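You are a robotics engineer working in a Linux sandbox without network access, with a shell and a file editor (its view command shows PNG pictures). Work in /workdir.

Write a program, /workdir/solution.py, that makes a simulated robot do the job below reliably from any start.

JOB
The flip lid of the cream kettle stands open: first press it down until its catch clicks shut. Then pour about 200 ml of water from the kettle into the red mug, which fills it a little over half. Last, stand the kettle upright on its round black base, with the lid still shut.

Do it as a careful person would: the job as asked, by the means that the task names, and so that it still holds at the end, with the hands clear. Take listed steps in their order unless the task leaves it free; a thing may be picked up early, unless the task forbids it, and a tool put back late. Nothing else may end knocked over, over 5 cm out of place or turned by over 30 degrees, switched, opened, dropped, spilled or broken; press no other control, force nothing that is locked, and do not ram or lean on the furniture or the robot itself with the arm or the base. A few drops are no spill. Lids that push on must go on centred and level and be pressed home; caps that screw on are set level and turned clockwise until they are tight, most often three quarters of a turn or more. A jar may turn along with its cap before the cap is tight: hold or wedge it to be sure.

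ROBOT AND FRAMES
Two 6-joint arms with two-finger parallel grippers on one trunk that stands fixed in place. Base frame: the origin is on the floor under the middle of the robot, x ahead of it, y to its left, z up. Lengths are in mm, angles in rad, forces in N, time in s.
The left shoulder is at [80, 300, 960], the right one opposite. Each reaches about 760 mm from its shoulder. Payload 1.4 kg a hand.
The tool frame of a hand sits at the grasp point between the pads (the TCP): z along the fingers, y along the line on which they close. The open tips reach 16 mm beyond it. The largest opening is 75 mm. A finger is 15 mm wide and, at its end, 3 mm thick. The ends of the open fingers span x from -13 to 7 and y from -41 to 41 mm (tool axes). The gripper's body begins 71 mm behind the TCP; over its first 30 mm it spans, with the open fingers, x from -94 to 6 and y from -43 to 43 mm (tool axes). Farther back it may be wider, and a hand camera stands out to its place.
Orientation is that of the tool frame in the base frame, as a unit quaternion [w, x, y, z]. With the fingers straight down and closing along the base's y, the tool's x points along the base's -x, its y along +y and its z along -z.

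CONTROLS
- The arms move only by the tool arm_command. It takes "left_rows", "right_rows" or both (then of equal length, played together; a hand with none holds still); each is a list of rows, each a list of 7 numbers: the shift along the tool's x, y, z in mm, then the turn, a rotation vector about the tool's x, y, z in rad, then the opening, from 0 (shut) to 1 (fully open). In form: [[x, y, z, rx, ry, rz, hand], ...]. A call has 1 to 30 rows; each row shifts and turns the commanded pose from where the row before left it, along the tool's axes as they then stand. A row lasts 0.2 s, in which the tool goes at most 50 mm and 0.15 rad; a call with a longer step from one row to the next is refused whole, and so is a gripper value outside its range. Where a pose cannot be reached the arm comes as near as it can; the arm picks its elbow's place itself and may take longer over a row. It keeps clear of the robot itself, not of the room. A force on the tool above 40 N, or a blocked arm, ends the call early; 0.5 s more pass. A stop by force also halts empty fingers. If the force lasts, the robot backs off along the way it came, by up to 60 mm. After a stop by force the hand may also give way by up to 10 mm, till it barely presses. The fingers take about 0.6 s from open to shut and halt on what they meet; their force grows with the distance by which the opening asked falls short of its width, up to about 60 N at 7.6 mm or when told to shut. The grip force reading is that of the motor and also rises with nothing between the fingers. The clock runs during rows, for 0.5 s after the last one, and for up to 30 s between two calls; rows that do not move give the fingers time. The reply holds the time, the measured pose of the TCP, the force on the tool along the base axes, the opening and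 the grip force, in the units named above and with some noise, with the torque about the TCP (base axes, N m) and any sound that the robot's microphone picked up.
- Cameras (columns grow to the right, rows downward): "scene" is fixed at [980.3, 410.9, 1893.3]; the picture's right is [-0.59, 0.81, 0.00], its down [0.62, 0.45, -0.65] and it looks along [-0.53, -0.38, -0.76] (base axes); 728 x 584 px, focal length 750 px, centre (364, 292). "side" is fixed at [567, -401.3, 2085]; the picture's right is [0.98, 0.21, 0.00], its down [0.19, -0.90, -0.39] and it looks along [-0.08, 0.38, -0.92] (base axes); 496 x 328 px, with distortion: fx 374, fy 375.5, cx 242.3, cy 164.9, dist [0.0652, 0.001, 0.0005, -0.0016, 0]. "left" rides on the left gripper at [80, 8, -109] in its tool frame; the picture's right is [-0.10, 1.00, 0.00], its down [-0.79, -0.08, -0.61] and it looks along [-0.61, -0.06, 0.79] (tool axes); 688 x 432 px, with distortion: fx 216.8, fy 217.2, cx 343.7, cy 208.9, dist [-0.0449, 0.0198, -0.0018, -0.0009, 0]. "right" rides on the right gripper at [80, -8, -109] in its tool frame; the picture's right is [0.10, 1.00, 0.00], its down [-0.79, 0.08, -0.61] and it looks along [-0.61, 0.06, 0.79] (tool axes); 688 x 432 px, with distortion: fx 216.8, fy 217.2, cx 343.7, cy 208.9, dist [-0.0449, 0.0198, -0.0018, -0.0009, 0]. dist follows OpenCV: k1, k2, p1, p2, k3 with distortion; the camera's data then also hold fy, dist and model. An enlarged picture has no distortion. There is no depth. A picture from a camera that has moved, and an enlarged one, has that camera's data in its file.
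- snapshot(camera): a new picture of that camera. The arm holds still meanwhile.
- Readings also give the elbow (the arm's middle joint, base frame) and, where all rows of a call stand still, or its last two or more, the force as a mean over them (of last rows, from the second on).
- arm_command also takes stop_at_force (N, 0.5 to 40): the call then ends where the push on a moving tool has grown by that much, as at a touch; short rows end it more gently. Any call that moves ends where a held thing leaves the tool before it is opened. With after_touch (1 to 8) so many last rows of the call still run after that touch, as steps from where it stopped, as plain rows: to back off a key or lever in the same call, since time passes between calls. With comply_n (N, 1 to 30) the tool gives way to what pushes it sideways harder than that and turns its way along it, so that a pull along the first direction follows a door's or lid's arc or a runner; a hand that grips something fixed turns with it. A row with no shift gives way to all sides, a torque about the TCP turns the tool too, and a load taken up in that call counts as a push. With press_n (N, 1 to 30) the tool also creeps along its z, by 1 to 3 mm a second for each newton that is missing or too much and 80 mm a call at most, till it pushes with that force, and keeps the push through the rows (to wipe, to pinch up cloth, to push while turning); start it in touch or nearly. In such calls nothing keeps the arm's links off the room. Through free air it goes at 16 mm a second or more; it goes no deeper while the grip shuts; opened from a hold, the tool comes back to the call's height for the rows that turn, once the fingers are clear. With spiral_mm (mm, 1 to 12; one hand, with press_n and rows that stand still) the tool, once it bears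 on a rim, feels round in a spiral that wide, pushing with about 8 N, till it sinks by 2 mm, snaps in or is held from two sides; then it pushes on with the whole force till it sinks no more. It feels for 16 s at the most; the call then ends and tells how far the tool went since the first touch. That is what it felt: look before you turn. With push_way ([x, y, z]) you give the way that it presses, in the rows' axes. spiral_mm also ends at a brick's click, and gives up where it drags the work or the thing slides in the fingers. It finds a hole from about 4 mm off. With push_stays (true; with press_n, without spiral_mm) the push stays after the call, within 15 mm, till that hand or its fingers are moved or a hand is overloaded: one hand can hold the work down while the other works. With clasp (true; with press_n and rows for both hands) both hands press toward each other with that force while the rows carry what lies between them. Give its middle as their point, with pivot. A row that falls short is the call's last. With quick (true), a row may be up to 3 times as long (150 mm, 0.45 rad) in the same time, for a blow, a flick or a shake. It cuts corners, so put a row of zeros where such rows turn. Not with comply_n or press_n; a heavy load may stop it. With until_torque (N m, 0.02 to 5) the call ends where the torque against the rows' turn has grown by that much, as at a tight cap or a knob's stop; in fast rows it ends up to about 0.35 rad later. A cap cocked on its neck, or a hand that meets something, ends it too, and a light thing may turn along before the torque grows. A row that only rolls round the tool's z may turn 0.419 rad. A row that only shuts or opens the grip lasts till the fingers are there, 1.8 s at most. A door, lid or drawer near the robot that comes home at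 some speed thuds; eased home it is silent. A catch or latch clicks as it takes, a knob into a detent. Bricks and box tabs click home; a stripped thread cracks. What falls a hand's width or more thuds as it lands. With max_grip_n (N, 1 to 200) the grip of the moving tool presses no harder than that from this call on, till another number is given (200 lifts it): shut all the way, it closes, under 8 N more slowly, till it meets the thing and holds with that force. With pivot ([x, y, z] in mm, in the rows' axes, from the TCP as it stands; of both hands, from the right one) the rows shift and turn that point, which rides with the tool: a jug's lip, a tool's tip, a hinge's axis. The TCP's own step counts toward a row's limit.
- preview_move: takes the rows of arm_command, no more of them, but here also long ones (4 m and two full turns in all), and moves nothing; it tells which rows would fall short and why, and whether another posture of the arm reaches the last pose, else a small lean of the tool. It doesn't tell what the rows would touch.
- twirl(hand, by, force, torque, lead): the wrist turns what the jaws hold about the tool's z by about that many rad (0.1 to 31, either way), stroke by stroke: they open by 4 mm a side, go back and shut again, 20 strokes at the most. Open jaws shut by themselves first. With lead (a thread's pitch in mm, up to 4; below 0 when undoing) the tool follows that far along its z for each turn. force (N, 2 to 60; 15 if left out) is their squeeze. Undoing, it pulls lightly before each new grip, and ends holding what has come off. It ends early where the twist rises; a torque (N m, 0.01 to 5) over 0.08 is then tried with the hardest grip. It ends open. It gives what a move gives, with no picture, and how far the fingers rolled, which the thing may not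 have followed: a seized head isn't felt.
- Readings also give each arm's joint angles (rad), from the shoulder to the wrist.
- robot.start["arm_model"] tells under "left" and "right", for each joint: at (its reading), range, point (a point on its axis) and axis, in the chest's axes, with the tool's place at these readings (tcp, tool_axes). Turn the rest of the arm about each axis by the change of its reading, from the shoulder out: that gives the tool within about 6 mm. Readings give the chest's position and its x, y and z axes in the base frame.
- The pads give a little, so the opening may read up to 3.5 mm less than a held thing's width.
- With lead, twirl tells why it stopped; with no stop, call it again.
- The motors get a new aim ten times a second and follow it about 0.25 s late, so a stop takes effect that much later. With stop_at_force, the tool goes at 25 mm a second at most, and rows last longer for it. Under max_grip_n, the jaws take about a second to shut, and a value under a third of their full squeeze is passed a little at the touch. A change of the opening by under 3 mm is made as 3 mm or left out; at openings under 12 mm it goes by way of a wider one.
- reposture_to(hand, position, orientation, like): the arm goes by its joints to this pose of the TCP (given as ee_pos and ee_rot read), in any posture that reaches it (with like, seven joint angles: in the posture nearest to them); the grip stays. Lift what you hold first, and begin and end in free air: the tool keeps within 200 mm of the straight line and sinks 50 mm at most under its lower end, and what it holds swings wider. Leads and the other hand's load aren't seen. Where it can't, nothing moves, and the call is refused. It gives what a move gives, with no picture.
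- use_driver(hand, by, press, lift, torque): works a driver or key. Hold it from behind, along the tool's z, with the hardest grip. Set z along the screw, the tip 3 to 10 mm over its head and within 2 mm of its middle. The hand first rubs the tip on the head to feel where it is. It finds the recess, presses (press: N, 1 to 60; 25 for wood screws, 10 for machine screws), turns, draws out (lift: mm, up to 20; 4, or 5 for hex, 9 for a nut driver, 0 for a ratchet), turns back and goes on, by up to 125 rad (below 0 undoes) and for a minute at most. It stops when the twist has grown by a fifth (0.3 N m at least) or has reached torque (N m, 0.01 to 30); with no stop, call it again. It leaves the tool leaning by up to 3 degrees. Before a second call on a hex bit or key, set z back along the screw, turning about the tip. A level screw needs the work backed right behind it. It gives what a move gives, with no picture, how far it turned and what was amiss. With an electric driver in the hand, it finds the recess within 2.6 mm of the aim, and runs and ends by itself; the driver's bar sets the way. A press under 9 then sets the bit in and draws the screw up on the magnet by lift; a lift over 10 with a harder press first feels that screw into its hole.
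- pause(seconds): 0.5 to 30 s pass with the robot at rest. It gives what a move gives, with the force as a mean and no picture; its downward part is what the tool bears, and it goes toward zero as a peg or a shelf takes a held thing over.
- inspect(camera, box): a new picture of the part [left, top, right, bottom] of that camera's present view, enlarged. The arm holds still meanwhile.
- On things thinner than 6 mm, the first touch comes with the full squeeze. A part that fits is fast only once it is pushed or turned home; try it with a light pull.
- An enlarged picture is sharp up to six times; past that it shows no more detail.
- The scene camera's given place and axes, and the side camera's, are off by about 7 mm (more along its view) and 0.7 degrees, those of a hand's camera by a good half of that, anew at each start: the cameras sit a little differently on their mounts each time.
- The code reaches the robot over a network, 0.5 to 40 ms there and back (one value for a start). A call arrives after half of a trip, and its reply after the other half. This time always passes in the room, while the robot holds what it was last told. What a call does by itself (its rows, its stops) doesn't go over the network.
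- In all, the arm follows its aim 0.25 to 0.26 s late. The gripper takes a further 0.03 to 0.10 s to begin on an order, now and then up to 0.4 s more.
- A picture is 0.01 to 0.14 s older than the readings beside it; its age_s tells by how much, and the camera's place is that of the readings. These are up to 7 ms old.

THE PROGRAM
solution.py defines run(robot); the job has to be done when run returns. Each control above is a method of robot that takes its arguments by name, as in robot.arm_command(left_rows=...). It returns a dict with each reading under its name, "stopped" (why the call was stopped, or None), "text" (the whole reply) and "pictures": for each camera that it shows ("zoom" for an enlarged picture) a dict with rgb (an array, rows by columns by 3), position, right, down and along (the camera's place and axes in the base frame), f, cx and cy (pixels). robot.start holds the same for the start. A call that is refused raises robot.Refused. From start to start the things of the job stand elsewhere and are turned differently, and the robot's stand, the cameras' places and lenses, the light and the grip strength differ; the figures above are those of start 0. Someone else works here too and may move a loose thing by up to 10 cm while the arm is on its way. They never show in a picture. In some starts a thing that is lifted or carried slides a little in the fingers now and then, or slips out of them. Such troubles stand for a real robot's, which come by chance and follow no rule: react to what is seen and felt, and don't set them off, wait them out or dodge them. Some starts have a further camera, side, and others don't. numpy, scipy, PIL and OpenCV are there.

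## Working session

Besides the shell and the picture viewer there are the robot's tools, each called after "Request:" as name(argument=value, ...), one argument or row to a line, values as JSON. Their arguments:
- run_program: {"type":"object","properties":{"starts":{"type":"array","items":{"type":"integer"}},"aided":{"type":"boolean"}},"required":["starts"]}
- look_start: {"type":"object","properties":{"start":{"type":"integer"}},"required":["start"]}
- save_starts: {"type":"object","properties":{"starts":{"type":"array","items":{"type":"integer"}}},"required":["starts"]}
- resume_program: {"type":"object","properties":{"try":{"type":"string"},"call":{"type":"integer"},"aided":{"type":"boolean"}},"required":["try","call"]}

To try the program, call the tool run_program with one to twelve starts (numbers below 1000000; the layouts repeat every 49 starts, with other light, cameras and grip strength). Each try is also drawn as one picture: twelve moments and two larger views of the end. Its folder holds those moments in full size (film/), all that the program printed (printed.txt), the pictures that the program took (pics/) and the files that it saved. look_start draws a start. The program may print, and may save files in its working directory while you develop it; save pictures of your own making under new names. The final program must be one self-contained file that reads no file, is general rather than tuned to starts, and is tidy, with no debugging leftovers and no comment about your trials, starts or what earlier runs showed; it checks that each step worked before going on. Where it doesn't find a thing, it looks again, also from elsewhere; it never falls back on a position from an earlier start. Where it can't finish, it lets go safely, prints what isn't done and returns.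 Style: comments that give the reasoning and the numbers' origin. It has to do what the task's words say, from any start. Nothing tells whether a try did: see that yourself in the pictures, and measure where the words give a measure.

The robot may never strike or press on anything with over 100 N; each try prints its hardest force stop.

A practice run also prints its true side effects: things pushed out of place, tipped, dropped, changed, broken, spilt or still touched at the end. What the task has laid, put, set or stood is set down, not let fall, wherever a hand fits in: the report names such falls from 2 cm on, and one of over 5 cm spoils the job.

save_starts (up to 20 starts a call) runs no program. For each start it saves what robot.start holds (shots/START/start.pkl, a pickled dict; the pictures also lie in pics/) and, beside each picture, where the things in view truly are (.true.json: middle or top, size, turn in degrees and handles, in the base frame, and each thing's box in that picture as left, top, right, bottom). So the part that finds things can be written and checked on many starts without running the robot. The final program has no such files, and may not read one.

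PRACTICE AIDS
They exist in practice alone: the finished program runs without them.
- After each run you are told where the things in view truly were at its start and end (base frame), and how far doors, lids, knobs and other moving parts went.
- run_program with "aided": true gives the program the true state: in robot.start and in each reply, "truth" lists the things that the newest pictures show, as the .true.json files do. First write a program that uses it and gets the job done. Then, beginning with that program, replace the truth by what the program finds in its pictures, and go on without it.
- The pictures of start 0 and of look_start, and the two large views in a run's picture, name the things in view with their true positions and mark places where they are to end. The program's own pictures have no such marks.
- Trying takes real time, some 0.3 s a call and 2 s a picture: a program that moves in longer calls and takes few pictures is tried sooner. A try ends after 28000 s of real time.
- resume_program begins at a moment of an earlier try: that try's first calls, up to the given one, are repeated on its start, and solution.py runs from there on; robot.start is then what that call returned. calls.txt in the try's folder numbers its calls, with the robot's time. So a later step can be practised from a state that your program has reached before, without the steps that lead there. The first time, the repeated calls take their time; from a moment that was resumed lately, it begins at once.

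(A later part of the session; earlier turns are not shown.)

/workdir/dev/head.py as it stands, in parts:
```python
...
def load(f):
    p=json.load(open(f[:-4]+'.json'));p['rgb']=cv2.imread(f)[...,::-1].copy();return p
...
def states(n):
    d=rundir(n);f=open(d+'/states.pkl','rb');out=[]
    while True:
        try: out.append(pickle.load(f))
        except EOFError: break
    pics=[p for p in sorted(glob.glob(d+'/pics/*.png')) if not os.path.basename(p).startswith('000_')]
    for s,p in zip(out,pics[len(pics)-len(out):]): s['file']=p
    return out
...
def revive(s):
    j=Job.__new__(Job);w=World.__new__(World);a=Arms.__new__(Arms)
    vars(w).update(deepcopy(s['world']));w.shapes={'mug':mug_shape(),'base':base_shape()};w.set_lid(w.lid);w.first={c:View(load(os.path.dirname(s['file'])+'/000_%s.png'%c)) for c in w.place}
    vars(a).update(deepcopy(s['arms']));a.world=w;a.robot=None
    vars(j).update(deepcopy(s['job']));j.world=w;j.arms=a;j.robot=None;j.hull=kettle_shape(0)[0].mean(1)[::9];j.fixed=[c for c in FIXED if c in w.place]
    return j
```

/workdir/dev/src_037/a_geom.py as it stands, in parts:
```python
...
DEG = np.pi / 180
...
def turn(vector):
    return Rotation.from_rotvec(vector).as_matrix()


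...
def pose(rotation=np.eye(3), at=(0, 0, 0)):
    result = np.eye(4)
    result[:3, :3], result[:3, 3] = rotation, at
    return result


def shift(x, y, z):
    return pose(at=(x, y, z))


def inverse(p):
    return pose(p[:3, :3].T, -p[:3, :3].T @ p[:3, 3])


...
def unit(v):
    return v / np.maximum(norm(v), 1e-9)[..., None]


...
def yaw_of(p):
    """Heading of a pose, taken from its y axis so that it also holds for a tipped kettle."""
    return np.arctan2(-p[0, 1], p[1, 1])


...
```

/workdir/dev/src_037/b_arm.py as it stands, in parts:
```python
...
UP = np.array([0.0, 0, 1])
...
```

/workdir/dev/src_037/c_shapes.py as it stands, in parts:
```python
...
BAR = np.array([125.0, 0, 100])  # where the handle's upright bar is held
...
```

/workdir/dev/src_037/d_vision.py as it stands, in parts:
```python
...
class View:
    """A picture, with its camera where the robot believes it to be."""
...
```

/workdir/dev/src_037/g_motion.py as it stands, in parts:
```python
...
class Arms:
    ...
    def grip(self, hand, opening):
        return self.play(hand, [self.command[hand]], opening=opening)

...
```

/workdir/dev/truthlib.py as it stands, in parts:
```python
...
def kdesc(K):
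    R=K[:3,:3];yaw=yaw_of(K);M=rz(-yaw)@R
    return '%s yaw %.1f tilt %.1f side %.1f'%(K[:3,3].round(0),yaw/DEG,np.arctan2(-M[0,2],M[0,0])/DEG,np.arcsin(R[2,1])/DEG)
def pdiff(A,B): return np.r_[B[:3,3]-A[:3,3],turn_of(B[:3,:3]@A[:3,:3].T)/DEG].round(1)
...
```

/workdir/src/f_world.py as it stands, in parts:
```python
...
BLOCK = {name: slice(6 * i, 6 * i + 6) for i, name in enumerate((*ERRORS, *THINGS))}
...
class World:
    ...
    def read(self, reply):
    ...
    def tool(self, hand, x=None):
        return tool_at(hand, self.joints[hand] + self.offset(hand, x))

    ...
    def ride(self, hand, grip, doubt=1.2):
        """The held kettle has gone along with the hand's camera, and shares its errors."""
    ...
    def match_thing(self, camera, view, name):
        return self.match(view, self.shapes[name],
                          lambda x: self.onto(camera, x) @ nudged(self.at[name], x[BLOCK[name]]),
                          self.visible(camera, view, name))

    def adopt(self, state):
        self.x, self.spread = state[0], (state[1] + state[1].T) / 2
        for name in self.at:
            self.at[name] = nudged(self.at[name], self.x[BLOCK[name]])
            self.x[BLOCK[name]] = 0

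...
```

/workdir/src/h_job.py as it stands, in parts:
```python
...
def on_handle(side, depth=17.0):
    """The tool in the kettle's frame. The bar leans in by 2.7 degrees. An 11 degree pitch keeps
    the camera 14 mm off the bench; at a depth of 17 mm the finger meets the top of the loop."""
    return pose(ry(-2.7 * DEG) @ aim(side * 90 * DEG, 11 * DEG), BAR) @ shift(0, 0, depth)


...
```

View /workdir/runs/040_start72/film.png

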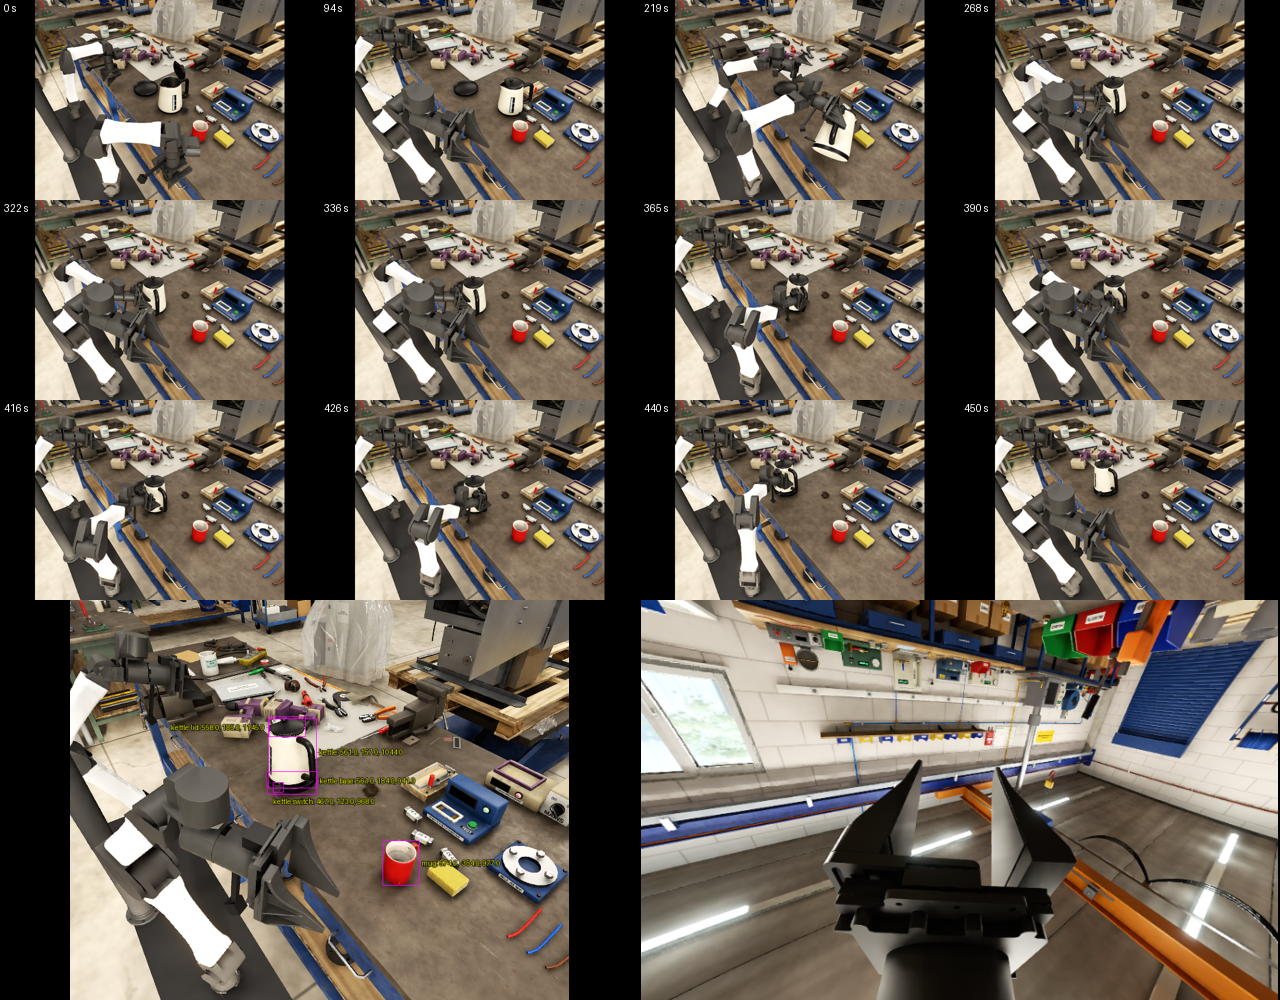

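```bash
cd /workdir && cut -c1-200 runs/040_start76/dbg.txt | grep -v "pour [0-9][0-9]\.[0-9] \["; cat > t.py <<'E'
exec(open('/workdir/dev/head.py').read())
np.set_printoptions(suppress=True,linewidth=200)
S=states('40_72');last=None
for s in S:
    w=s['world'];o=w['x'][BLOCK['left offset']]/DEG;sd=np.sqrt(np.diag(w['spread'])[BLOCK['left offset']])/DEG
    if last is None or np.abs(o-last).max()>0.25:
        print(s['calls'],s['kind'],s['camera'],o.round(1),sd.round(1),(w['x'][BLOCK['left']]/[1,1,1,DEG,DEG,DEG]).round(1),w['at']['mug'][:3,3].round(1) if 'mug' in w['at'] else '',round(yaw_of(w['at']['mug'])/DEG) if 'mug' in w['at'] else '');last=o
E
python t.py
```

```text
4 20s found [ 534. -106.  930.] yaw 8.0 tilt -0.0 side 0.0
4 20s lid plan 137 right False [ 0.85  0.49 -0.21] [ 0.5  -0.87 -0.  ]
8 27s approach ['base', 'kettle'] [ 538. -104.  930.] yaw 8.1 tilt 0.0 side 0.0
12 34s heard: : click
15 37s swept click=True [ 538. -104.  930.] yaw 8.1 tilt -0.0 side 0.0
16 37s lid edges 42 1
18 37s take ('right', 1) now -36.16 ('right', -30, 105)
22 46s approach ['kettle'] [ 538. -104.  930.] yaw 8.3 tilt -0.4 side -0.3
26 49s pinch w 22.8 [ 538. -104.  930.] yaw 8.3 tilt -0.3 side -0.3
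32 60s spun [ 545. -101.  930.] yaw 104.8 tilt -0.0 side 0.1
33 60s take ('right', 1) now -36.16 ('right', -30, 105)
37 67s approach ['kettle'] [ 546. -101.  931.] yaw 104.7 tilt -0.1 side 0.1
43 72s pinch w 22.0 [ 546. -101.  931.] yaw 104.7 tilt -0.1 side 0.1
49 82s spun [ 549. -101.  930.] yaw -152.7 tilt -0.0 side 0.1
50 82s take ('right', 1) now -36.16 ('right', -30, 40)
54 89s approach ['kettle'] [ 549. -101.  930.] yaw -152.8 tilt -0.0 side -0.1
59 93s pinch w 22.0 [ 549. -101.  930.] yaw -152.8 tilt -0.0 side -0.1
65 100s spun [ 550. -100.  930.] yaw -116.0 tilt -0.0 side -0.2
66 100s take ('right', 1) now 1.00 False
70 106s approach ['kettle', 'mug'] [ 551. -100.  929.] yaw -115.8 tilt -0.0 side -0.0
85 116s grasp w 20.2 slid -2 [ 552. -100.  929.] yaw -115.4 tilt -0.2 side 0.0 grip [-0.4  4.3  1.   0.2 -0.7  0.2]
86 116s pour 0.15 218.0
88 124s    dq [0.2 3.9 2.9 5.1 2.3 5. ] model [0.  3.8 3.3 8.5 2.2 0. ] q [  7.  14.  75.  14. -69. -52.]
92 125s doubt False [False, False]
92 125s searched right kettle False
92 125s slid -2 [ 472. -413. 1082.] yaw -142.5 tilt 58.8 side 1.9 grip [-1.1  4.4  0.6  0.2 -0.8  0.2]
92 125s SETBACK the kettle has slid in the fingers
93 137s set down 46 [1.] [0.8]
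95 145s    dq [-0.7 -1.5 -1.6 -4.3 -1.2  2.9] model [ 0.   4.5  3.4  9.8 -2.2 -8.7] q [ 13.  27.  92. -19.  29.  -5.]
99 146s doubt False [False, False]
99 146s searched right kettle True
99 146s carried [587.  21. 931.] yaw -72.7 tilt -0.4 side 0.0 off [ 76.9  31.5   1.    0.3   0.2 -27.7] grip [ -7.9 -14.1  43.    7.   -0.4  25. ]
105 157s let go [588.  22. 930.] yaw -72.8 tilt -0.3 side 0.2
109 161s take ('right', 1) now 1.00 False
113 167s approach ['kettle'] [588.  22. 929.] yaw -72.7 tilt -0.2 side 0.2
129 178s grasp w 20.5 slid -5 [588.  21. 930.] yaw -73.0 tilt -0.2 side -0.0 grip [-2.3  3.8 -2.7  0.1 -0.6  1.1]
130 178s pour 0.137 218.0
132 186s    dq [0.2 4.4 3.  7.6 2.6 1.5] model [0.  3.7 3.1 7.6 3.  0.8] q [  7.  15.  74.  20. -68. -53.]
136 187s carried [ 455. -418. 1077.] yaw -143.5 tilt 64.5 side 0.4 off [ 1.7  2.  -8.8  0.  -0.7 -1.5] grip [-0.8  4.9  1.6  0.8 -0.9  2. ]
136 187s pour 0.135 -142.00000000000003
136 187s vantage 75 18
268 266s poured left 203 203 [ 461. -417. 1055.] yaw -142.1 tilt 65.4 side 0.2 grip [-1.2  5.9  3.   1.5 -1.3  2.6]
271 272s seat [ 110.9  617.4 -108.7]
271 272s base {('left', 1): np.float64(1.0), ('left', -1): np.float64(1.0), ('right', 1): np.float64(0.39), ('right', -1): np.float64(0.35)}
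271 272s set down 49 [1.] [0.8]
273 280s    dq [-0.  -0.1 -0.2 -0.2  0.1 -0.2] model [ 0.   3.9  3.6 15.1 -0.  -7.1] q [ 32.   8. 121. -22. -40.   6.]
277 281s carried [509. -12. 933.] yaw -101.0 tilt 0.1 side -1.0 off [-0.9 -1.6  3.4  0.1  1.  -1. ] grip [-1.6  7.1  6.7  2.8 -1.3  3.5]
283 288s let go [510. -13. 932.] yaw -98.1 tilt -0.5 side 0.6
284 288s take ('left', 1) now 1.00 False
289 298s   miss left mug [97.    0.38  0.79]
289 298s refit False
289 298s approach ['kettle'] [510. -13. 931.] yaw -98.0 tilt -0.4 side 0.5
304 309s grasp w 20.2 slid -4 [509. -15. 930.] yaw -97.3 tilt 0.0 side 0.0 grip [-2.   5.  -1.1  0.5 -1.1  0. ]
305 309s seat [ 62.2 215.6  16. ]
305 309s base {('left', 1): np.float64(1.0), ('left', -1): np.float64(1.0), ('right', 1): np.float64(0.41), ('right', -1): np.float64(0.37)}
307 317s    dq [-0.3 -0.2 -0.7 -3.1  1.5  2.4] model [ 0.   3.5  2.4  4.2 -2.8 -6.8] q [-32.  35.  76.  -6.  51. -14.]
311 318s doubt False [True, True]
311 318s searched left kettle True
311 318s carried [574. 199. 937.] yaw -68.9 tilt -0.2 side -0.7 off [ 2.7 -1.7 -8.9 -0.1  0.7  1.1] grip [-3.   1.9 17.9  3.3 -1.6  0.2]
311 318s seat [-3.1  1.9  8.9]
313 318s seated? [-4.2  0.1  5. ] lean 0.2 True
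320 326s let go [574. 197. 943.] yaw -68.3 tilt -0.2 side -0.0
323 330s end [-3.3  1.3  1.8] [574. 198. 944.] yaw -68.4 tilt -0.3 side 0.1
325 330s seated? [-4.5  0.9  1.3] lean 0.3 False
326 330s lid edges 50 4
2 snapshot scene [ 1.5  1.2  1.4  1.4 -1.  -2.1] [0.9 1.  1.2 1.3 0.7 1.3] [ 0.1  2.4 -3.1 -0.  -0.  -0. ] [ 555.3 -345.6  930.4] 3
6 snapshot side [ 1.6  1.3  1.4  1.3 -1.  -1.8] [0.9 1.  1.2 1.3 0.7 1.2] [ 0.1  2.4 -3.1 -0.  -0.  -0. ] [ 555.1 -345.9  930.5] 3
15 snapshot scene [ 1.6  1.7  1.2  0.8 -1.1 -1.8] [0.8 0.9 1.2 1.3 0.7 1.2] [ 0.1  2.5 -3.  -0.  -0.  -0. ] [ 558.8 -345.8  930.6] 3
44 snapshot scene [ 1.5  1.9  1.2  0.6 -1.2 -1.9] [0.8 0.9 1.2 1.3 0.7 1.2] [ 0.1  2.5 -3.  -0.  -0.  -0. ] [ 560.7 -347.1  931. ] 3
122 inspect left [ 2.1  2.   0.8  2.4 -1.4 -1.5] [0.3 0.7 1.1 0.9 0.5 0.5] [-0.3  2.3 -3.2 -0.2  0.1  0.1] [ 562.1 -348.3  930.8] 3
125 inspect left [ 2.2  1.7  1.5  1.7 -1.7 -1.4] [0.3 0.7 1.  0.9 0.5 0.5] [-0.2  2.5 -3.5 -0.2  0.1  0.1] [ 562.3 -349.1  930.9] 3
127 inspect left [ 2.3  1.5  2.   1.3 -1.8 -1.4] [0.3 0.6 1.  0.8 0.5 0.5] [-0.1  2.7 -3.8 -0.2  0.1  0.1] [ 562.5 -349.6  931. ] 3
129 snapshot right [ 2.3  1.4  2.4  0.9 -1.9 -1.3] [0.3 0.6 1.  0.8 0.5 0.5] [-0.   2.7 -4.  -0.1  0.1  0.1] [ 562.7 -350.   931.1] 3
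136 inspect left [ 2.3  1.2  2.7  0.7 -2.  -1.3] [0.3 0.6 1.  0.8 0.5 0.5] [ 0.   2.8 -4.1 -0.1  0.1  0. ] [ 562.9 -350.2  931. ] 3
143 inspect left [ 2.4  1.1  2.9  0.5 -2.1 -1.3] [0.3 0.6 1.  0.8 0.5 0.5] [ 0.1  2.8 -4.3 -0.1  0.1  0. ] [ 563.  -350.5  931. ] 3
147 snapshot right [ 2.4  1.   3.2  0.2 -2.1 -1.3] [0.3 0.6 1.  0.8 0.5 0.5] [ 0.2  2.9 -4.4 -0.1  0.1  0. ] [ 563.2 -350.8  931. ] 3
158 inspect left [ 2.4  0.9  3.6 -0.1 -2.2 -1.3] [0.3 0.6 1.  0.8 0.5 0.5] [ 0.2  3.  -4.6 -0.1  0.1  0. ] [ 563.3 -351.1  931. ] 3
171 inspect left [ 2.4  0.8  3.8 -0.4 -2.3 -1.2] [0.3 0.6 0.9 0.8 0.5 0.5] [ 0.3  3.  -4.8 -0.1  0.   0. ] [ 563.4 -351.4  931. ] 3
193 inspect left [ 2.4  0.7  4.1 -0.6 -2.3 -1.2] [0.3 0.6 0.9 0.7 0.5 0.5] [ 0.3  3.  -4.9 -0.1  0.  -0. ] [ 563.6 -351.7  930.9] 3
222 inspect left [ 2.4  0.6  4.4 -0.9 -2.4 -1.2] [0.3 0.6 0.9 0.7 0.5 0.5] [ 0.4  3.1 -5.  -0.1  0.  -0. ] [ 563.7 -352.   930.9] 3
278 snapshot side [ 2.4  0.6  4.5 -1.1 -2.4 -1.2] [0.3 0.6 0.9 0.7 0.5 0.5] [ 0.4  3.1 -5.1 -0.1  0.  -0. ] [ 564.6 -352.7  930.8] 3
281 snapshot scene [ 2.4  0.8  3.2  0.2 -2.  -0.4] [0.3 0.6 0.8 0.6 0.4 0.5] [ 1.   3.6 -4.5  0.1 -0.1 -0.1] [ 564.5 -353.   931.2] 3
288 snapshot scene [ 2.4  0.9  2.9  0.6 -1.9 -0.4] [0.2 0.5 0.8 0.6 0.4 0.4] [ 1.3  3.7 -4.3  0.1 -0.2 -0.2] [ 564.1 -353.1  931.5] 3
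302 snapshot scene [ 2.5  0.8  2.6  1.  -1.9 -0.4] [0.2 0.5 0.7 0.5 0.4 0.4] [ 1.6  3.7 -4.   0.2 -0.3 -0.2] [ 563.5 -353.1  931.9] 3
350 snapshot scene [ 2.5  0.9  2.3  1.3 -1.8 -0.1] [0.2 0.5 0.7 0.5 0.4 0.4] [ 1.8  3.6 -3.8  0.2 -0.3 -0.3] [ 564.1 -353.5  932.2] 3
371 snapshot scene [ 2.6  0.9  2.1  1.6 -1.9 -0.1] [0.2 0.5 0.6 0.5 0.4 0.4] [ 2.1  3.5 -3.6  0.2 -0.4 -0.3] [ 563.6 -353.4  932.5] 3
451 snapshot scene [ 2.8  0.9  1.8  1.9 -2.   0.1] [0.2 0.4 0.6 0.5 0.3 0.4] [ 2.4  3.3 -3.1  0.2 -0.4 -0.4] [ 563.4 -352.9  932.7] 3
```

View /workdir/runs/040_start76/film.png

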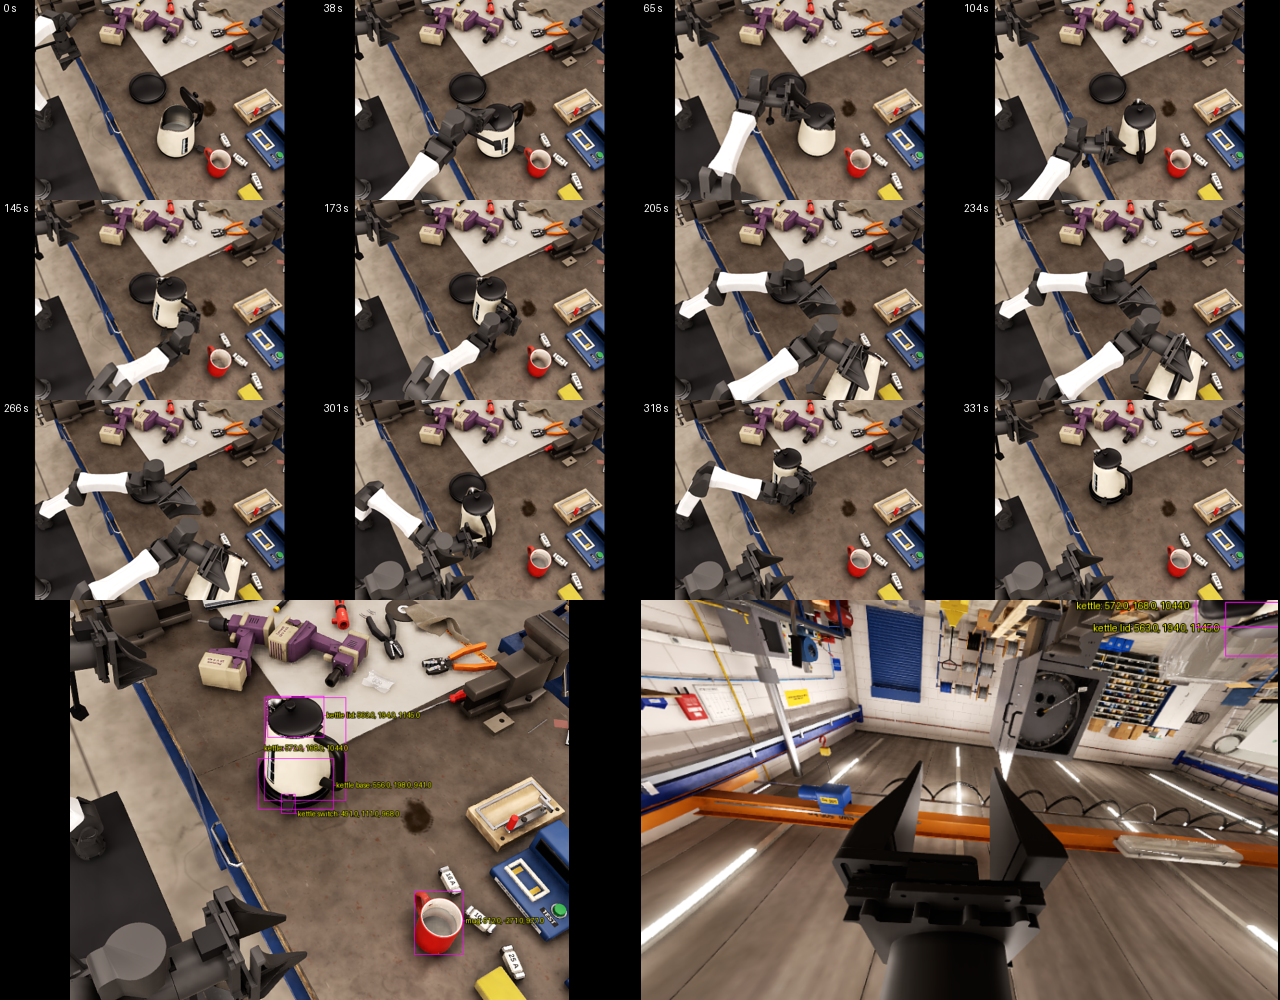

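```bash
cd /workdir && cat > t.py <<'E'
exec(open('/workdir/dev/head.py').read())
np.set_printoptions(suppress=True,linewidth=200)
S=states('40_76');last=None
for i,s in enumerate(S):
    w=s['world']
    if 'mug' not in w['at']: continue
    o=np.r_[w['at']['mug'][:2,3],yaw_of(w['at']['mug'])/DEG]
    if last is None or np.abs(o-last).max()>1.5 or 85<=s['calls']<=110:
        print(i,s['calls'],s['kind'],s['camera'],o.round(1),s['file'][-18:]);last=o
E
python t.py
```

```text
0 2 snapshot scene [ 615.5 -287.8  100.6] pics/004_scene.png
4 15 snapshot scene [ 619.4 -285.8  100.6] pics/020_scene.png
24 65 snapshot scene [ 621.1 -286.1  100.8] pics/076_scene.png
33 85 snapshot scene [ 622.4 -287.5  100.9] pics/096_scene.png
34 89 snapshot right [ 622.4 -287.5  100.9] pics/101_right.png
35 90 snapshot scene [ 622.4 -287.5  100.9] pics/102_scene.png
36 91 snapshot side [ 622.4 -287.5  100.9] /pics/103_side.png
37 96 snapshot right [ 622.4 -287.5  100.9] pics/110_right.png
38 97 snapshot scene [ 622.4 -287.5  100.9] pics/111_scene.png
39 98 snapshot side [ 622.4 -287.5  100.9] /pics/112_side.png
40 102 snapshot scene [ 622.8 -287.5  100.9] pics/117_scene.png
41 104 snapshot right [ 622.9 -287.4  100.9] pics/119_right.png
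42 107 snapshot scene [ 622.8 -287.5  100.9] pics/122_scene.png
43 108 snapshot scene [ 622.9 -287.4  101. ] pics/123_scene.png
44 110 snapshot scene [ 622.9 -287.4  101. ] pics/125_scene.png
70 162 inspect left [ 624.5 -287.8  101. ] /pics/177_zoom.png
134 283 snapshot scene [ 626.2 -288.2  101.1] pics/299_scene.png
```

```bash
cd /workdir && cat mont.py && cat > t.py <<'E'
exec(open('/workdir/dev/head.py').read())
import cv2
d='runs/040_start76/pics/'
ims=[cv2.imread(d+f) for f in ('096_scene.png','101_right.png','102_scene.png','103_side.png','111_scene.png','122_scene.png')]
ims=[cv2.resize(i,(640,int(i.shape[0]*640/i.shape[1]))) for i in ims]
H=max(i.shape[0] for i in ims);ims=[np.pad(i,((0,H-i.shape[0]),(0,0),(0,0))) for i in ims]
cv2.imwrite('v/a.png',np.vstack([np.hstack(ims[:3]),np.hstack(ims[3:])]))
E
python t.py
```

```text
import sys,cv2,numpy as np
def mont(files,out,cols,scale=1.0,labels=None):
    ims=[cv2.imread(f) if isinstance(f,str) else f for f in files]
    h=max(i.shape[0] for i in ims);w=max(i.shape[1] for i in ims)
    rows=(len(ims)+cols-1)//cols
    M=np.zeros((rows*h,cols*w,3),np.uint8)
    for k,i in enumerate(ims):
        i=i.copy()
        if labels: cv2.putText(i,str(labels[k]),(5,25),0,0.8,(0,255,0),2)
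        M[k//cols*h:k//cols*h+i.shape[0],k%cols*w:k%cols*w+i.shape[1]]=i
    if scale!=1: M=cv2.resize(M,None,fx=scale,fy=scale,interpolation=cv2.INTER_AREA)
    cv2.imwrite(out,M)
```

View /workdir/v/a.png

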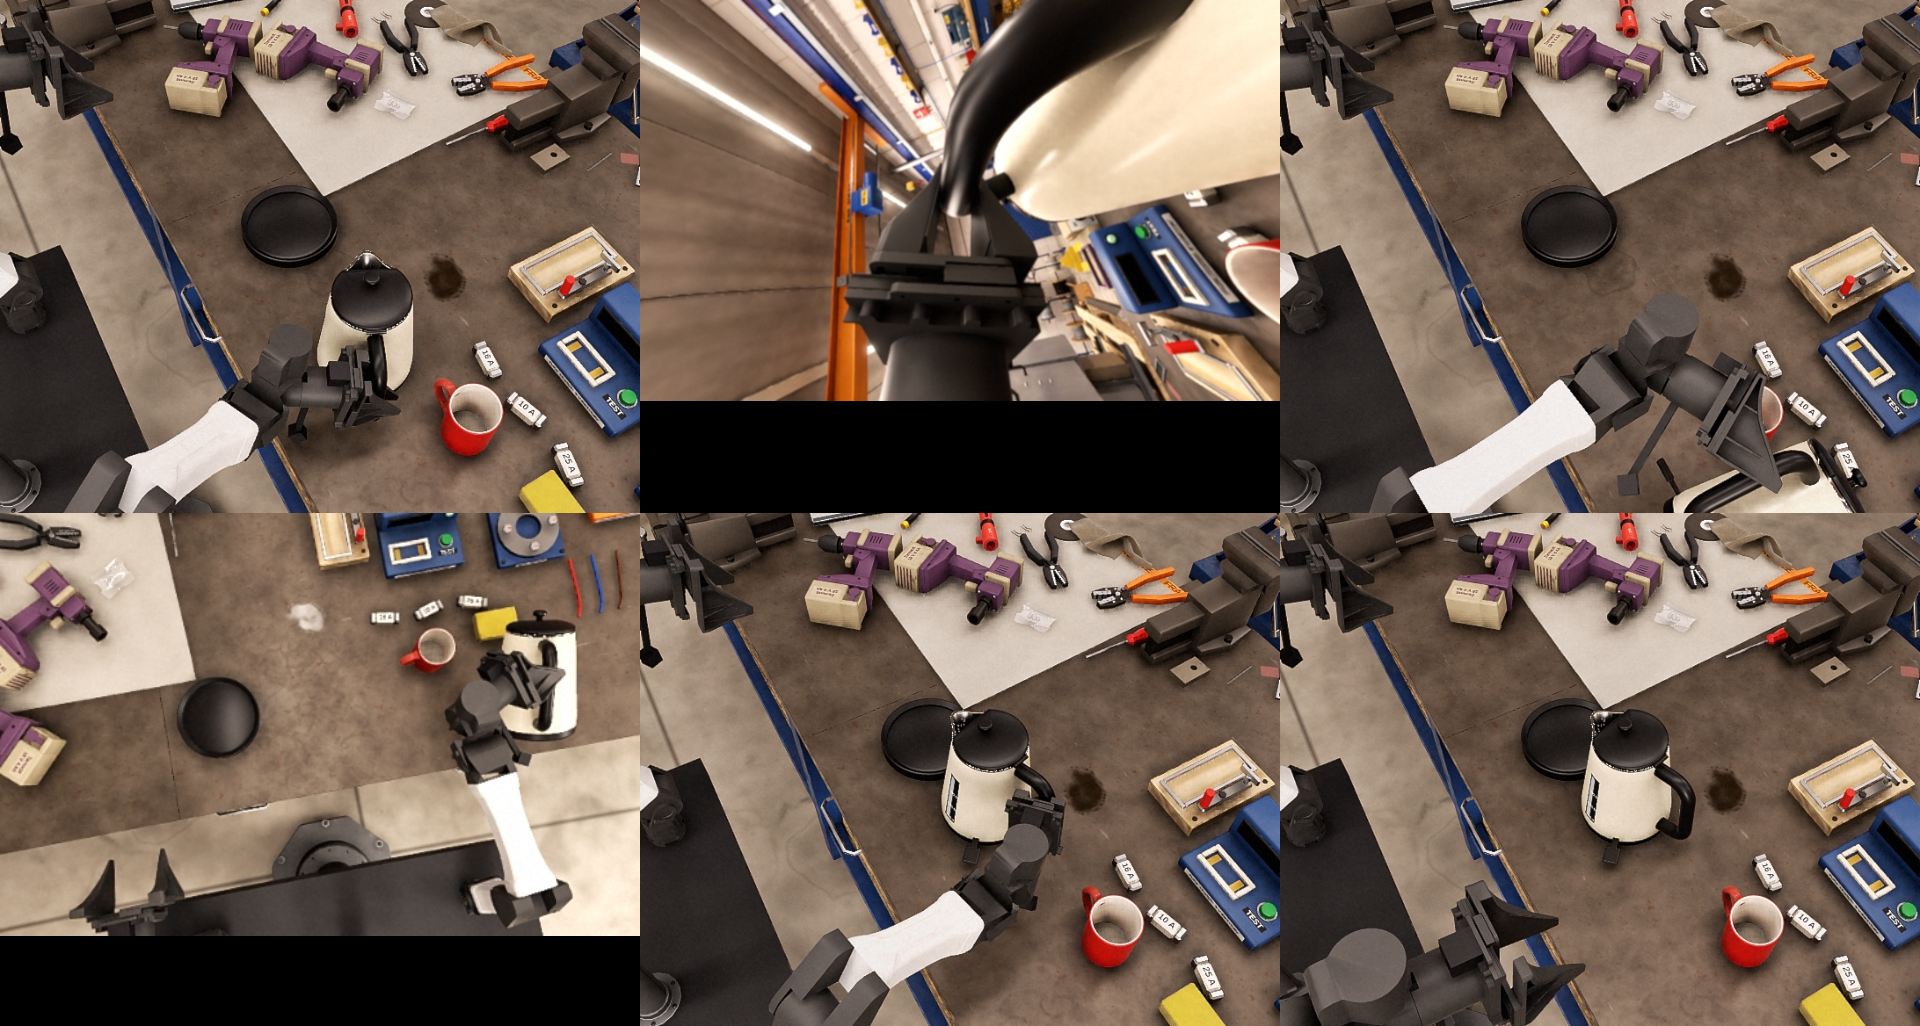

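```bash
cd /workdir && cat dev/slides.py | head -30; for f in runs/0{30,32,35,36,37,39,40}_start*/dbg.txt; do awk -v f=$f '/ carried | slid | hop /{ if (match($0,/grip \[.*\]/)) { g=substr($0,RSTART+6,RLENGTH-7); n=split(g,a," "); if (a[3]>12 || a[6]>8 || a[6]<-8 || a[4]>8 || a[4]<-8) { match($0,/tilt [-0-9.]+/); print substr(f,6,12), $1, $3, substr($0,RSTART,RLENGTH), g } } } /SETBACK|left the tool/{print substr(f,6,12), substr($0,1,90)}' $f; done
```

```text
exec(open('dev/head.py').read())
from multiprocessing import Pool
import re
def events():
    out=[]
    for f in sorted(glob.glob('runs/*/dbg.txt')):
        d=os.path.dirname(f);n='%d_%s'%(int(d[5:8]),d.split('start')[1])
        if int(d[5:8])<26: continue
        calls=[int(l.split()[0]) for l in open(f) if re.search('searched (right|left) kettle',l)]
        if not calls: continue
        S=states(n)
        for c in calls:
            i=[i for i,s in enumerate(S) if s['calls']==c-1]
            if not i or not S[i[0]]['job']['hold']: continue
            i=i[0];ss=[S[i]]+[s for s in S[i+1:i+3] if s['camera'] in FIXED and s['calls']<=c+1 and s['kind']=='snapshot']
            out.append((n,c,ss))
    return out
def thorough(e):
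    n,c,ss=e;j=revive(ss[0]);w=j.world;hand=j.hold[0];V=[(s['camera'],View(load(s['file']))) for s in ss];V=V[1:]+V[:1]
    at,x,sp=dict(w.at),w.x.copy(),w.spread.copy();best=None;grip=j.grip
    outward = unit(grip[:3, 2] * [1, 1, 0])
    for slide in (0,16,32,48):
      for swing in (0,-15,15,30):
        w.at,w.x,w.spread=dict(at),x.copy(),sp.copy()
        w.ride(hand,pose(rz(swing * DEG), BAR + slide * (UP - 0.45 * outward)) @ shift(*-BAR) @ grip,6)
        q=[]
        for cam,v in V:
            shown,quality,sur,state=w.match_thing(cam,v,'kettle');q.append(quality)
            if quality>0.4: w.adopt(state)
        if best is None or sum(q)>best[0]: best=sum(q),np.round(q,2),inverse(w.at['kettle'])@w.tool(hand),w.at['kettle']
030_start18/ 72 88s STOP right stopped in row 11 (right hand): the held thing left the tool; the comman
030_start18/ 76 89s SETBACK the kettle has left the hand
030_start20/ 161 carried tilt -0.5 -3.5 10.2 11.1  9.7 -1.3  6. 
030_start20/ 165 hop tilt -0.2 -3.6 10.9 11.4  9.8 -1.1  6.3
030_start8/d 72 99s SETBACK the kettle has left the hand
030_start8/d 78 carried tilt 0.5  -3.9 -47.   38.    4.   -0.7   6.4
030_start8/d 294 carried tilt -2.0 -2.1 -6.7 23.8  4.1 -2.1  0.5
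030_start8/d 297 hop tilt -1.5 -3.  -6.4 25.6  4.4 -2.3  0.6
030_start8/d 302 carried tilt 0.1 -2.2 -4.7 25.6  4.1 -2.1  0.6
030_start8/d 305 hop tilt -0.9 -2.1 -4.9 25.9  4.3 -2.2  0.6
030_start8/d 308 hop tilt -0.2 -3.3 -5.1 25.9  4.5 -2.2  0.8
030_start8/d 311 hop tilt 0.2 -3.2 -5.  26.1  4.4 -2.2  0.8
030_start8/d 314 hop tilt 0.5 -2.3 -4.4 25.8  4.4 -2.   0.8
032_start21/ 190 carried tilt 1.2 -6.1  0.7 20.8 11.9  0.4 13.4
032_start21/ 193 hop tilt -0.2 -6.1  0.7 20.9 11.9  0.4 13.4
032_start8/d 235 carried tilt -2.0 -2.1 14.8 34.1 -3.9 -0.4  7.2
032_start8/d 238 hop tilt -0.7 -3.6 16.8 34.  -4.3 -0.5  7.4
032_start8/d 241 hop tilt 1.4 -3.2 17.1 34.1 -4.1 -0.2  7.5
032_start8/d 244 hop tilt 0.3 -4.4 17.7 34.5 -4.1 -0.3  7.6
035_start31/ 262 carried tilt -2.5 -7.6 -0.2 26.3 10.9  0.8 20. 
035_start31/ 269 hop tilt -0.1 -7.8  0.5 26.8 11.2  0.9 20.1
035_start31/ 275 hop tilt 0.7 -8.   0.8 26.9 11.2  1.1 20.1
035_start31/ 281 hop tilt 0.3 -7.4  1.3 27.2 11.3  1.2 20. 
035_start36/ 86 slid tilt 63.1  -1.6 -11.3  34.5  10.3  -0.7   8.7
035_start36/ 86 103s SETBACK the kettle has slid in the fingers
035_start36/ 93 carried tilt 0.2  -1.8 -12.7  35.2  12.3  -0.4   9.5
035_start36/ 127 145s STOP right stopped in row 10 (right hand): the held thing left the tool; the comm
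035_start36/ 128 146s SETBACK the kettle has slipped out of the fingers
035_start36/ 406 carried tilt -0.2 -4.7 -3.  20.3 -6.6 -0.8 -4.9
035_start36/ 412 hop tilt -0.3 -4.4 -3.3 20.7 -7.1 -0.7 -5.1
035_start37/ 162 175s SETBACK can't get hold of the kettle's handle
035_start37/ 175 176s SETBACK can't get hold of the kettle's handle
035_start37/ 188 186s SETBACK can't get hold of the kettle's handle
035_start37/ 201 195s SETBACK can't get hold of the kettle's handle
035_start37/ 214 203s SETBACK can't get hold of the kettle's handle
035_start37/ 227 212s SETBACK can't get hold of the kettle's handle
035_start37/ 240 221s SETBACK can't get hold of the kettle's handle
035_start37/ 253 230s SETBACK can't get hold of the kettle's handle
036_start34/ 205 grasp tilt 0.2 -3.7 -3.6 16.   0.9 -1.2 -1.6
036_start34/ 253 grasp tilt 0.1 -2.6 -5.1 12.5  0.8 -1.1 -1.8
036_start36/ 217 hop tilt -0.1 -5.3 19.3  9.2  8.4 -1.9  8. 
036_start36/ 223 hop tilt -0.3 -5.9 19.6  9.5  8.7 -1.8  8.3
036_start36/ 229 hop tilt -1.0 -6.  19.8 10.4  8.9 -1.7  8.4
036_start36/ 235 hop tilt -1.1 -7.  19.8 10.8  8.9 -1.7  8.5
036_start50/ 57 carried tilt 59.0 -11.9  15.1  18.8   7.7  -4.3  14.8
036_start50/ 57 81s SETBACK no camera can see into the mug
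036_start50/ 64 carried tilt -2.2 -14.7  16.9  24.2   7.1  -5.3  14.7
036_start50/ 272 hop tilt -0.6 -4.2 12.5 12.6  3.5 -2.4  3.7
036_start52/ 270 grasp tilt -0.0 -2.7  3.2 14.6  1.7 -0.6  0.4
036_start59/ 179 carried tilt -0.2 -3.2 15.6 14.2  5.6 -1.7  4.8
036_start59/ 186 hop tilt 0.1 -3.6 17.5 14.2  6.1 -1.4  5.5
036_start59/ 192 hop tilt 0.7 -5.6 20.3 14.3  7.2 -1.1  6.5
036_start59/ 198 hop tilt 0.3 -5.4 21.  16.   8.3 -1.2  6.9
037_start65/ 78 carried tilt 61.2   7.6   2.9  19.2   0.5  -1.9 -12.8
037_start65/ 78 100s SETBACK the kettle has turned in the fingers
037_start65/ 85 carried tilt -3.8   3.4   7.   25.5   0.4  -3.6 -12.1
037_start66/ 176 carried tilt -0.4 -3.4 10.2 12.4  7.6 -1.4  5.2
037_start69/ 192 hop tilt -1.1 -4.9 10.2 11.   8.1 -1.3  5.9
037_start69/ 198 hop tilt -1.5 -4.9 10.7 11.5  8.5 -1.1  6.2
037_start69/ 204 hop tilt -1.2 -5.  10.4 12.1  9.  -0.8  6.7
037_start69/ 210 hop tilt -1.8 -4.7 11.9 11.9 10.2 -0.7  7.5
037_start69/ 216 hop tilt -0.9 -8.4 12.5 13.3 15.   0.7 11.9
037_start69/ 222 hop tilt -1.2 -8.4 13.  12.2 15.   1.  12.3
037_start69/ 228 hop tilt -1.4 -9.1 13.1 12.9 15.1  1.2 12.8
037_start69/ 234 hop tilt -0.7 -8.8 13.5 13.7 15.5  1.1 13.2
037_start69/ 245 224s SETBACK the kettle doesn't stand in the dish of its base
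039_start72/ 88 118s STOP right stopped in row 30 (right hand): the held thing left the tool; the comma
039_start72/ 89 119s SETBACK the kettle has slipped out of the fingers
039_start72/ 129 183s SETBACK can't see the mug
039_start72/ 162 229s SETBACK can't see the mug
039_start72/ 212 346s SETBACK can't get hold of the kettle's handle
039_start72/ 262 464s SETBACK can't get hold of the kettle's handle
039_start72/ 337 653s SETBACK can't get hold of the kettle's handle
039_start72/ 462 936s SETBACK can't get hold of the kettle's handle
039_start72/ 587 1205s SETBACK can't get hold of the kettle's handle
039_start73/ 281 288s SETBACK the kettle doesn't stand in the dish of its base
039_start73/ 335 347s SETBACK the kettle doesn't stand in the dish of its base
040_start72/ 59 78s STOP right stopped in row 13 (right hand): the held thing left the tool; the comman
040_start72/ 60 79s SETBACK the kettle has slipped out of the fingers
040_start72/ 404 carried tilt -2.6 -5.7  1.5 28.9 13.   0.6 10.3
040_start72/ 449 405s SETBACK can't get hold of the kettle's handle
040_start76/ 92 125s SETBACK the kettle has slid in the fingers
040_start76/ 99 carried tilt -0.4  -7.9 -14.1  43.    7.   -0.4  25. 
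040_start76/ 311 carried tilt -0.2 -3.   1.9 17.9  3.3 -1.6  0.2
```

```bash
cd /workdir && sed -n 30,80p dev/slides.py; nproc; cat > t.py <<'E'
exec(open('dev/head.py').read())
np.set_printoptions(suppress=True,linewidth=200)
S=states('40_76');ss=S[34:37]
j=revive(ss[0]);w=j.world;hand,side=j.hold;V=[(s['camera'],View(load(s['file']))) for s in ss];V=V[1:]+V[:1]
at,x,sp=dict(w.at),w.x.copy(),w.spread.copy();grip=j.grip
outward = unit(grip[:3, 2] * [1, 1, 0])
for slide in (8,24,40,52):
  for swing in ((6,6),(15,15),(-3,-3),(8,26),(0,15)):
    w.at,w.x,w.spread=dict(at),x.copy(),sp.copy();t=time.time()
    w.ride(hand,pose(turn(side*DEG*np.array([swing[0],0,swing[1]])), BAR + slide * (UP - 0.45 * outward)) @ shift(*-BAR) @ grip,6)
    q=[]
    for cam,v in V:
        shown,quality,sur,state=w.match_thing(cam,v,'kettle');q.append((int(shown.sum()),round(float(shown.mean()),2),round(float(quality),2)))
        if quality>0.4: w.adopt(state)
    print(slide,swing,q,pdiff(on_handle(side),inverse(w.at['kettle'])@w.tool(hand)),round(time.time()-t,1))
E
python t.py
```

```text
        if best is None or sum(q)>best[0]: best=sum(q),np.round(q,2),inverse(w.at['kettle'])@w.tool(hand),w.at['kettle']
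    return n,c,j.hold,j.aloft,pdiff(on_handle(j.hold[1]),j.grip),best[1],pdiff(on_handle(j.hold[1]),best[2]),best[3],w.width[hand]
if __name__=='__main__':
    E=events();R=[]
    with Pool(2) as p:
        for r in p.imap(thorough,E): print(*r[:7],r[8],flush=True);R.append(r)
    pickle.dump((E,R),open('dev/slides.pkl','wb'))
2
8 (6, 6) [(163, 0.43, 0.26), (187, 0.56, 0.14), (158, 0.36, 0.41)] [-11.9  18.6  29.8   8.   -3.8  14.3] 0.9
8 (15, 15) [(232, 0.6, 0.21), (211, 0.61, 0.21), (134, 0.32, 0.43)] [-14.3  12.7  34.1  15.6  -2.2  20.7] 0.9
8 (-3, -3) [(126, 0.33, 0.19), (216, 0.59, 0.21), (161, 0.31, 0.4)] [ 0.6  0.6  7.9 -2.8 -0.7 -2.8] 1.0
8 (8, 26) [(216, 0.55, 0.26), (227, 0.65, 0.28), (147, 0.37, 0.43)] [-21.8  11.4  28.2   8.7  -2.3  33.9] 1.0
8 (0, 15) [(195, 0.51, 0.25), (232, 0.67, 0.24), (169, 0.4, 0.37)] [-5.9 -0.   9.   0.3 -0.7 15.2] 1.0
24 (6, 6) [(189, 0.5, 0.29), (173, 0.51, 0.2), (157, 0.37, 0.41)] [-3.8  8.2 26.3  3.7 -0.5  9.5] 1.0
24 (15, 15) [(186, 0.48, 0.38), (268, 0.75, 0.4), (134, 0.31, 0.41)] [-14.9  14.3  34.   15.2  -1.3  21.5] 1.2
24 (-3, -3) [(112, 0.34, 0.23), (209, 0.62, 0.21), (173, 0.44, 0.38)] [ 0.5 -6.6 23.9 -2.8 -0.7 -2.8] 0.9
24 (8, 26) [(176, 0.47, 0.24), (235, 0.67, 0.29), (148, 0.38, 0.45)] [-21.2  11.2  29.1   8.7  -1.8  33.8] 1.0
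24 (0, 15) [(171, 0.44, 0.3), (228, 0.66, 0.23), (184, 0.48, 0.29)] [-6.  -7.2 25.   0.3 -0.7 15.2] 1.0
40 (6, 6) [(176, 0.47, 0.29), (210, 0.61, 0.26), (178, 0.43, 0.36)] [ -2.8 -13.7  43.2   6.2  -0.7   6.1] 1.1
40 (15, 15) [(187, 0.48, 0.36), (272, 0.76, 0.35), (140, 0.34, 0.36)] [ -6.1 -14.6  46.4  15.3  -0.7  15.1] 1.0
40 (-3, -3) [(159, 0.45, 0.31), (176, 0.49, 0.18), (177, 0.42, 0.37)] [  0.5 -13.8  39.9  -2.8  -0.7  -2.8] 0.9
40 (8, 26) [(175, 0.46, 0.26), (190, 0.55, 0.29), (165, 0.43, 0.36)] [ -9.9 -15.8  43.8   8.4  -0.6  26.1] 1.0
40 (0, 15) [(166, 0.43, 0.33), (232, 0.66, 0.25), (187, 0.49, 0.27)] [ -6.1 -14.4  41.    0.3  -0.7  15.2] 1.0
52 (6, 6) [(183, 0.49, 0.3), (211, 0.61, 0.29), (176, 0.44, 0.36)] [ -2.9 -19.1  55.2   6.2  -0.7   6.1] 1.1
52 (15, 15) [(185, 0.48, 0.36), (277, 0.73, 0.26), (160, 0.4, 0.31)] [ -6.1 -20.   58.4  15.3  -0.7  15.1] 1.0
52 (-3, -3) [(143, 0.38, 0.29), (244, 0.73, 0.3), (174, 0.42, 0.36)] [  0.4 -19.2  51.9  -2.8  -0.7  -2.8] 0.9
52 (8, 26) [(110, 0.29, 0.28), (207, 0.59, 0.23), (159, 0.43, 0.42)] [ 2.6  8.7 27.   9.1  5.  30.9] 1.0
52 (0, 15) [(181, 0.47, 0.25), (242, 0.73, 0.22), (215, 0.57, 0.23)] [ -6.1 -19.8  53.    0.3  -0.7  15.2] 0.9
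```

```bash
cd /workdir && cat > t.py <<'E'
exec(open('dev/head.py').read())
from multiprocessing import Pool
np.set_printoptions(suppress=True,linewidth=200)
S=states('40_76');ss=S[34:37]
j=revive(ss[0]);w=j.world;hand,side=j.hold;P=[load(s['file']) for s in ss];V=[(s['camera'],View(p)) for s,p in zip(ss,P)];V=[V[2],V[1],V[0]]
at,x,sp=dict(w.at),w.x.copy(),w.spread.copy();grip=j.grip
def f(i):
    r=np.random.default_rng(i)
    w.at,w.x,w.spread=dict(at),x.copy(),sp.copy()
    w.ride(hand,pose(turn(DEG*np.array([r.uniform(-10,35),r.uniform(-15,15),r.uniform(0,50)])), BAR + [0,r.uniform(-20,20),r.uniform(10,60)]) @ shift(*-BAR) @ grip,12)
    q=[]
    for cam,v in V:
        shown,quality,sur,state=w.match_thing(cam,v,'kettle');q.append(round(float(quality),2))
        if quality>0.4: w.adopt(state)
    return sum(q),q,pdiff(on_handle(side),inverse(w.at['kettle'])@w.tool(hand)),kdesc(w.at['kettle'])
with Pool(2) as p: R=p.map(f,range(160))
for r in sorted(R,key=lambda r:-r[0])[:8]: print(*r[1:])
E
OMP_NUM_THREADS=1 python t.py
```

```text
[0.89, 0.92, 0.86] [ -5.8 -11.5  46.   39.    8.2  32.3] [ 421. -426. 1068.] yaw 167.7 tilt 62.3 side 11.7
[0.89, 0.92, 0.86] [ -6.  -11.5  46.3  39.    8.2  32.3] [ 421. -426. 1068.] yaw 167.7 tilt 62.2 side 11.7
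[0.89, 0.92, 0.85] [ -5.9 -11.4  45.8  38.9   8.3  32.3] [ 421. -426. 1068.] yaw 167.7 tilt 62.2 side 11.7
[0.9, 0.93, 0.83] [ -5.8 -11.5  45.9  38.9   8.2  32.2] [ 421. -426. 1068.] yaw 167.7 tilt 62.3 side 11.7
[0.88, 0.91, 0.87] [ -5.5 -11.9  45.9  38.9   7.7  32.2] [ 421. -426. 1067.] yaw 167.7 tilt 62.2 side 11.7
[0.88, 0.91, 0.87] [ -6.1 -11.4  46.4  39.1   8.1  32.2] [ 421. -426. 1068.] yaw 167.6 tilt 62.3 side 11.6
[0.89, 0.91, 0.86] [ -5.8 -11.4  45.9  38.9   8.2  32.3] [ 421. -426. 1068.] yaw 167.7 tilt 62.3 side 11.7
[0.88, 0.93, 0.85] [ -5.8 -11.4  46.   38.9   8.2  32.2] [ 421. -426. 1068.] yaw 167.7 tilt 62.2 side 11.7
```

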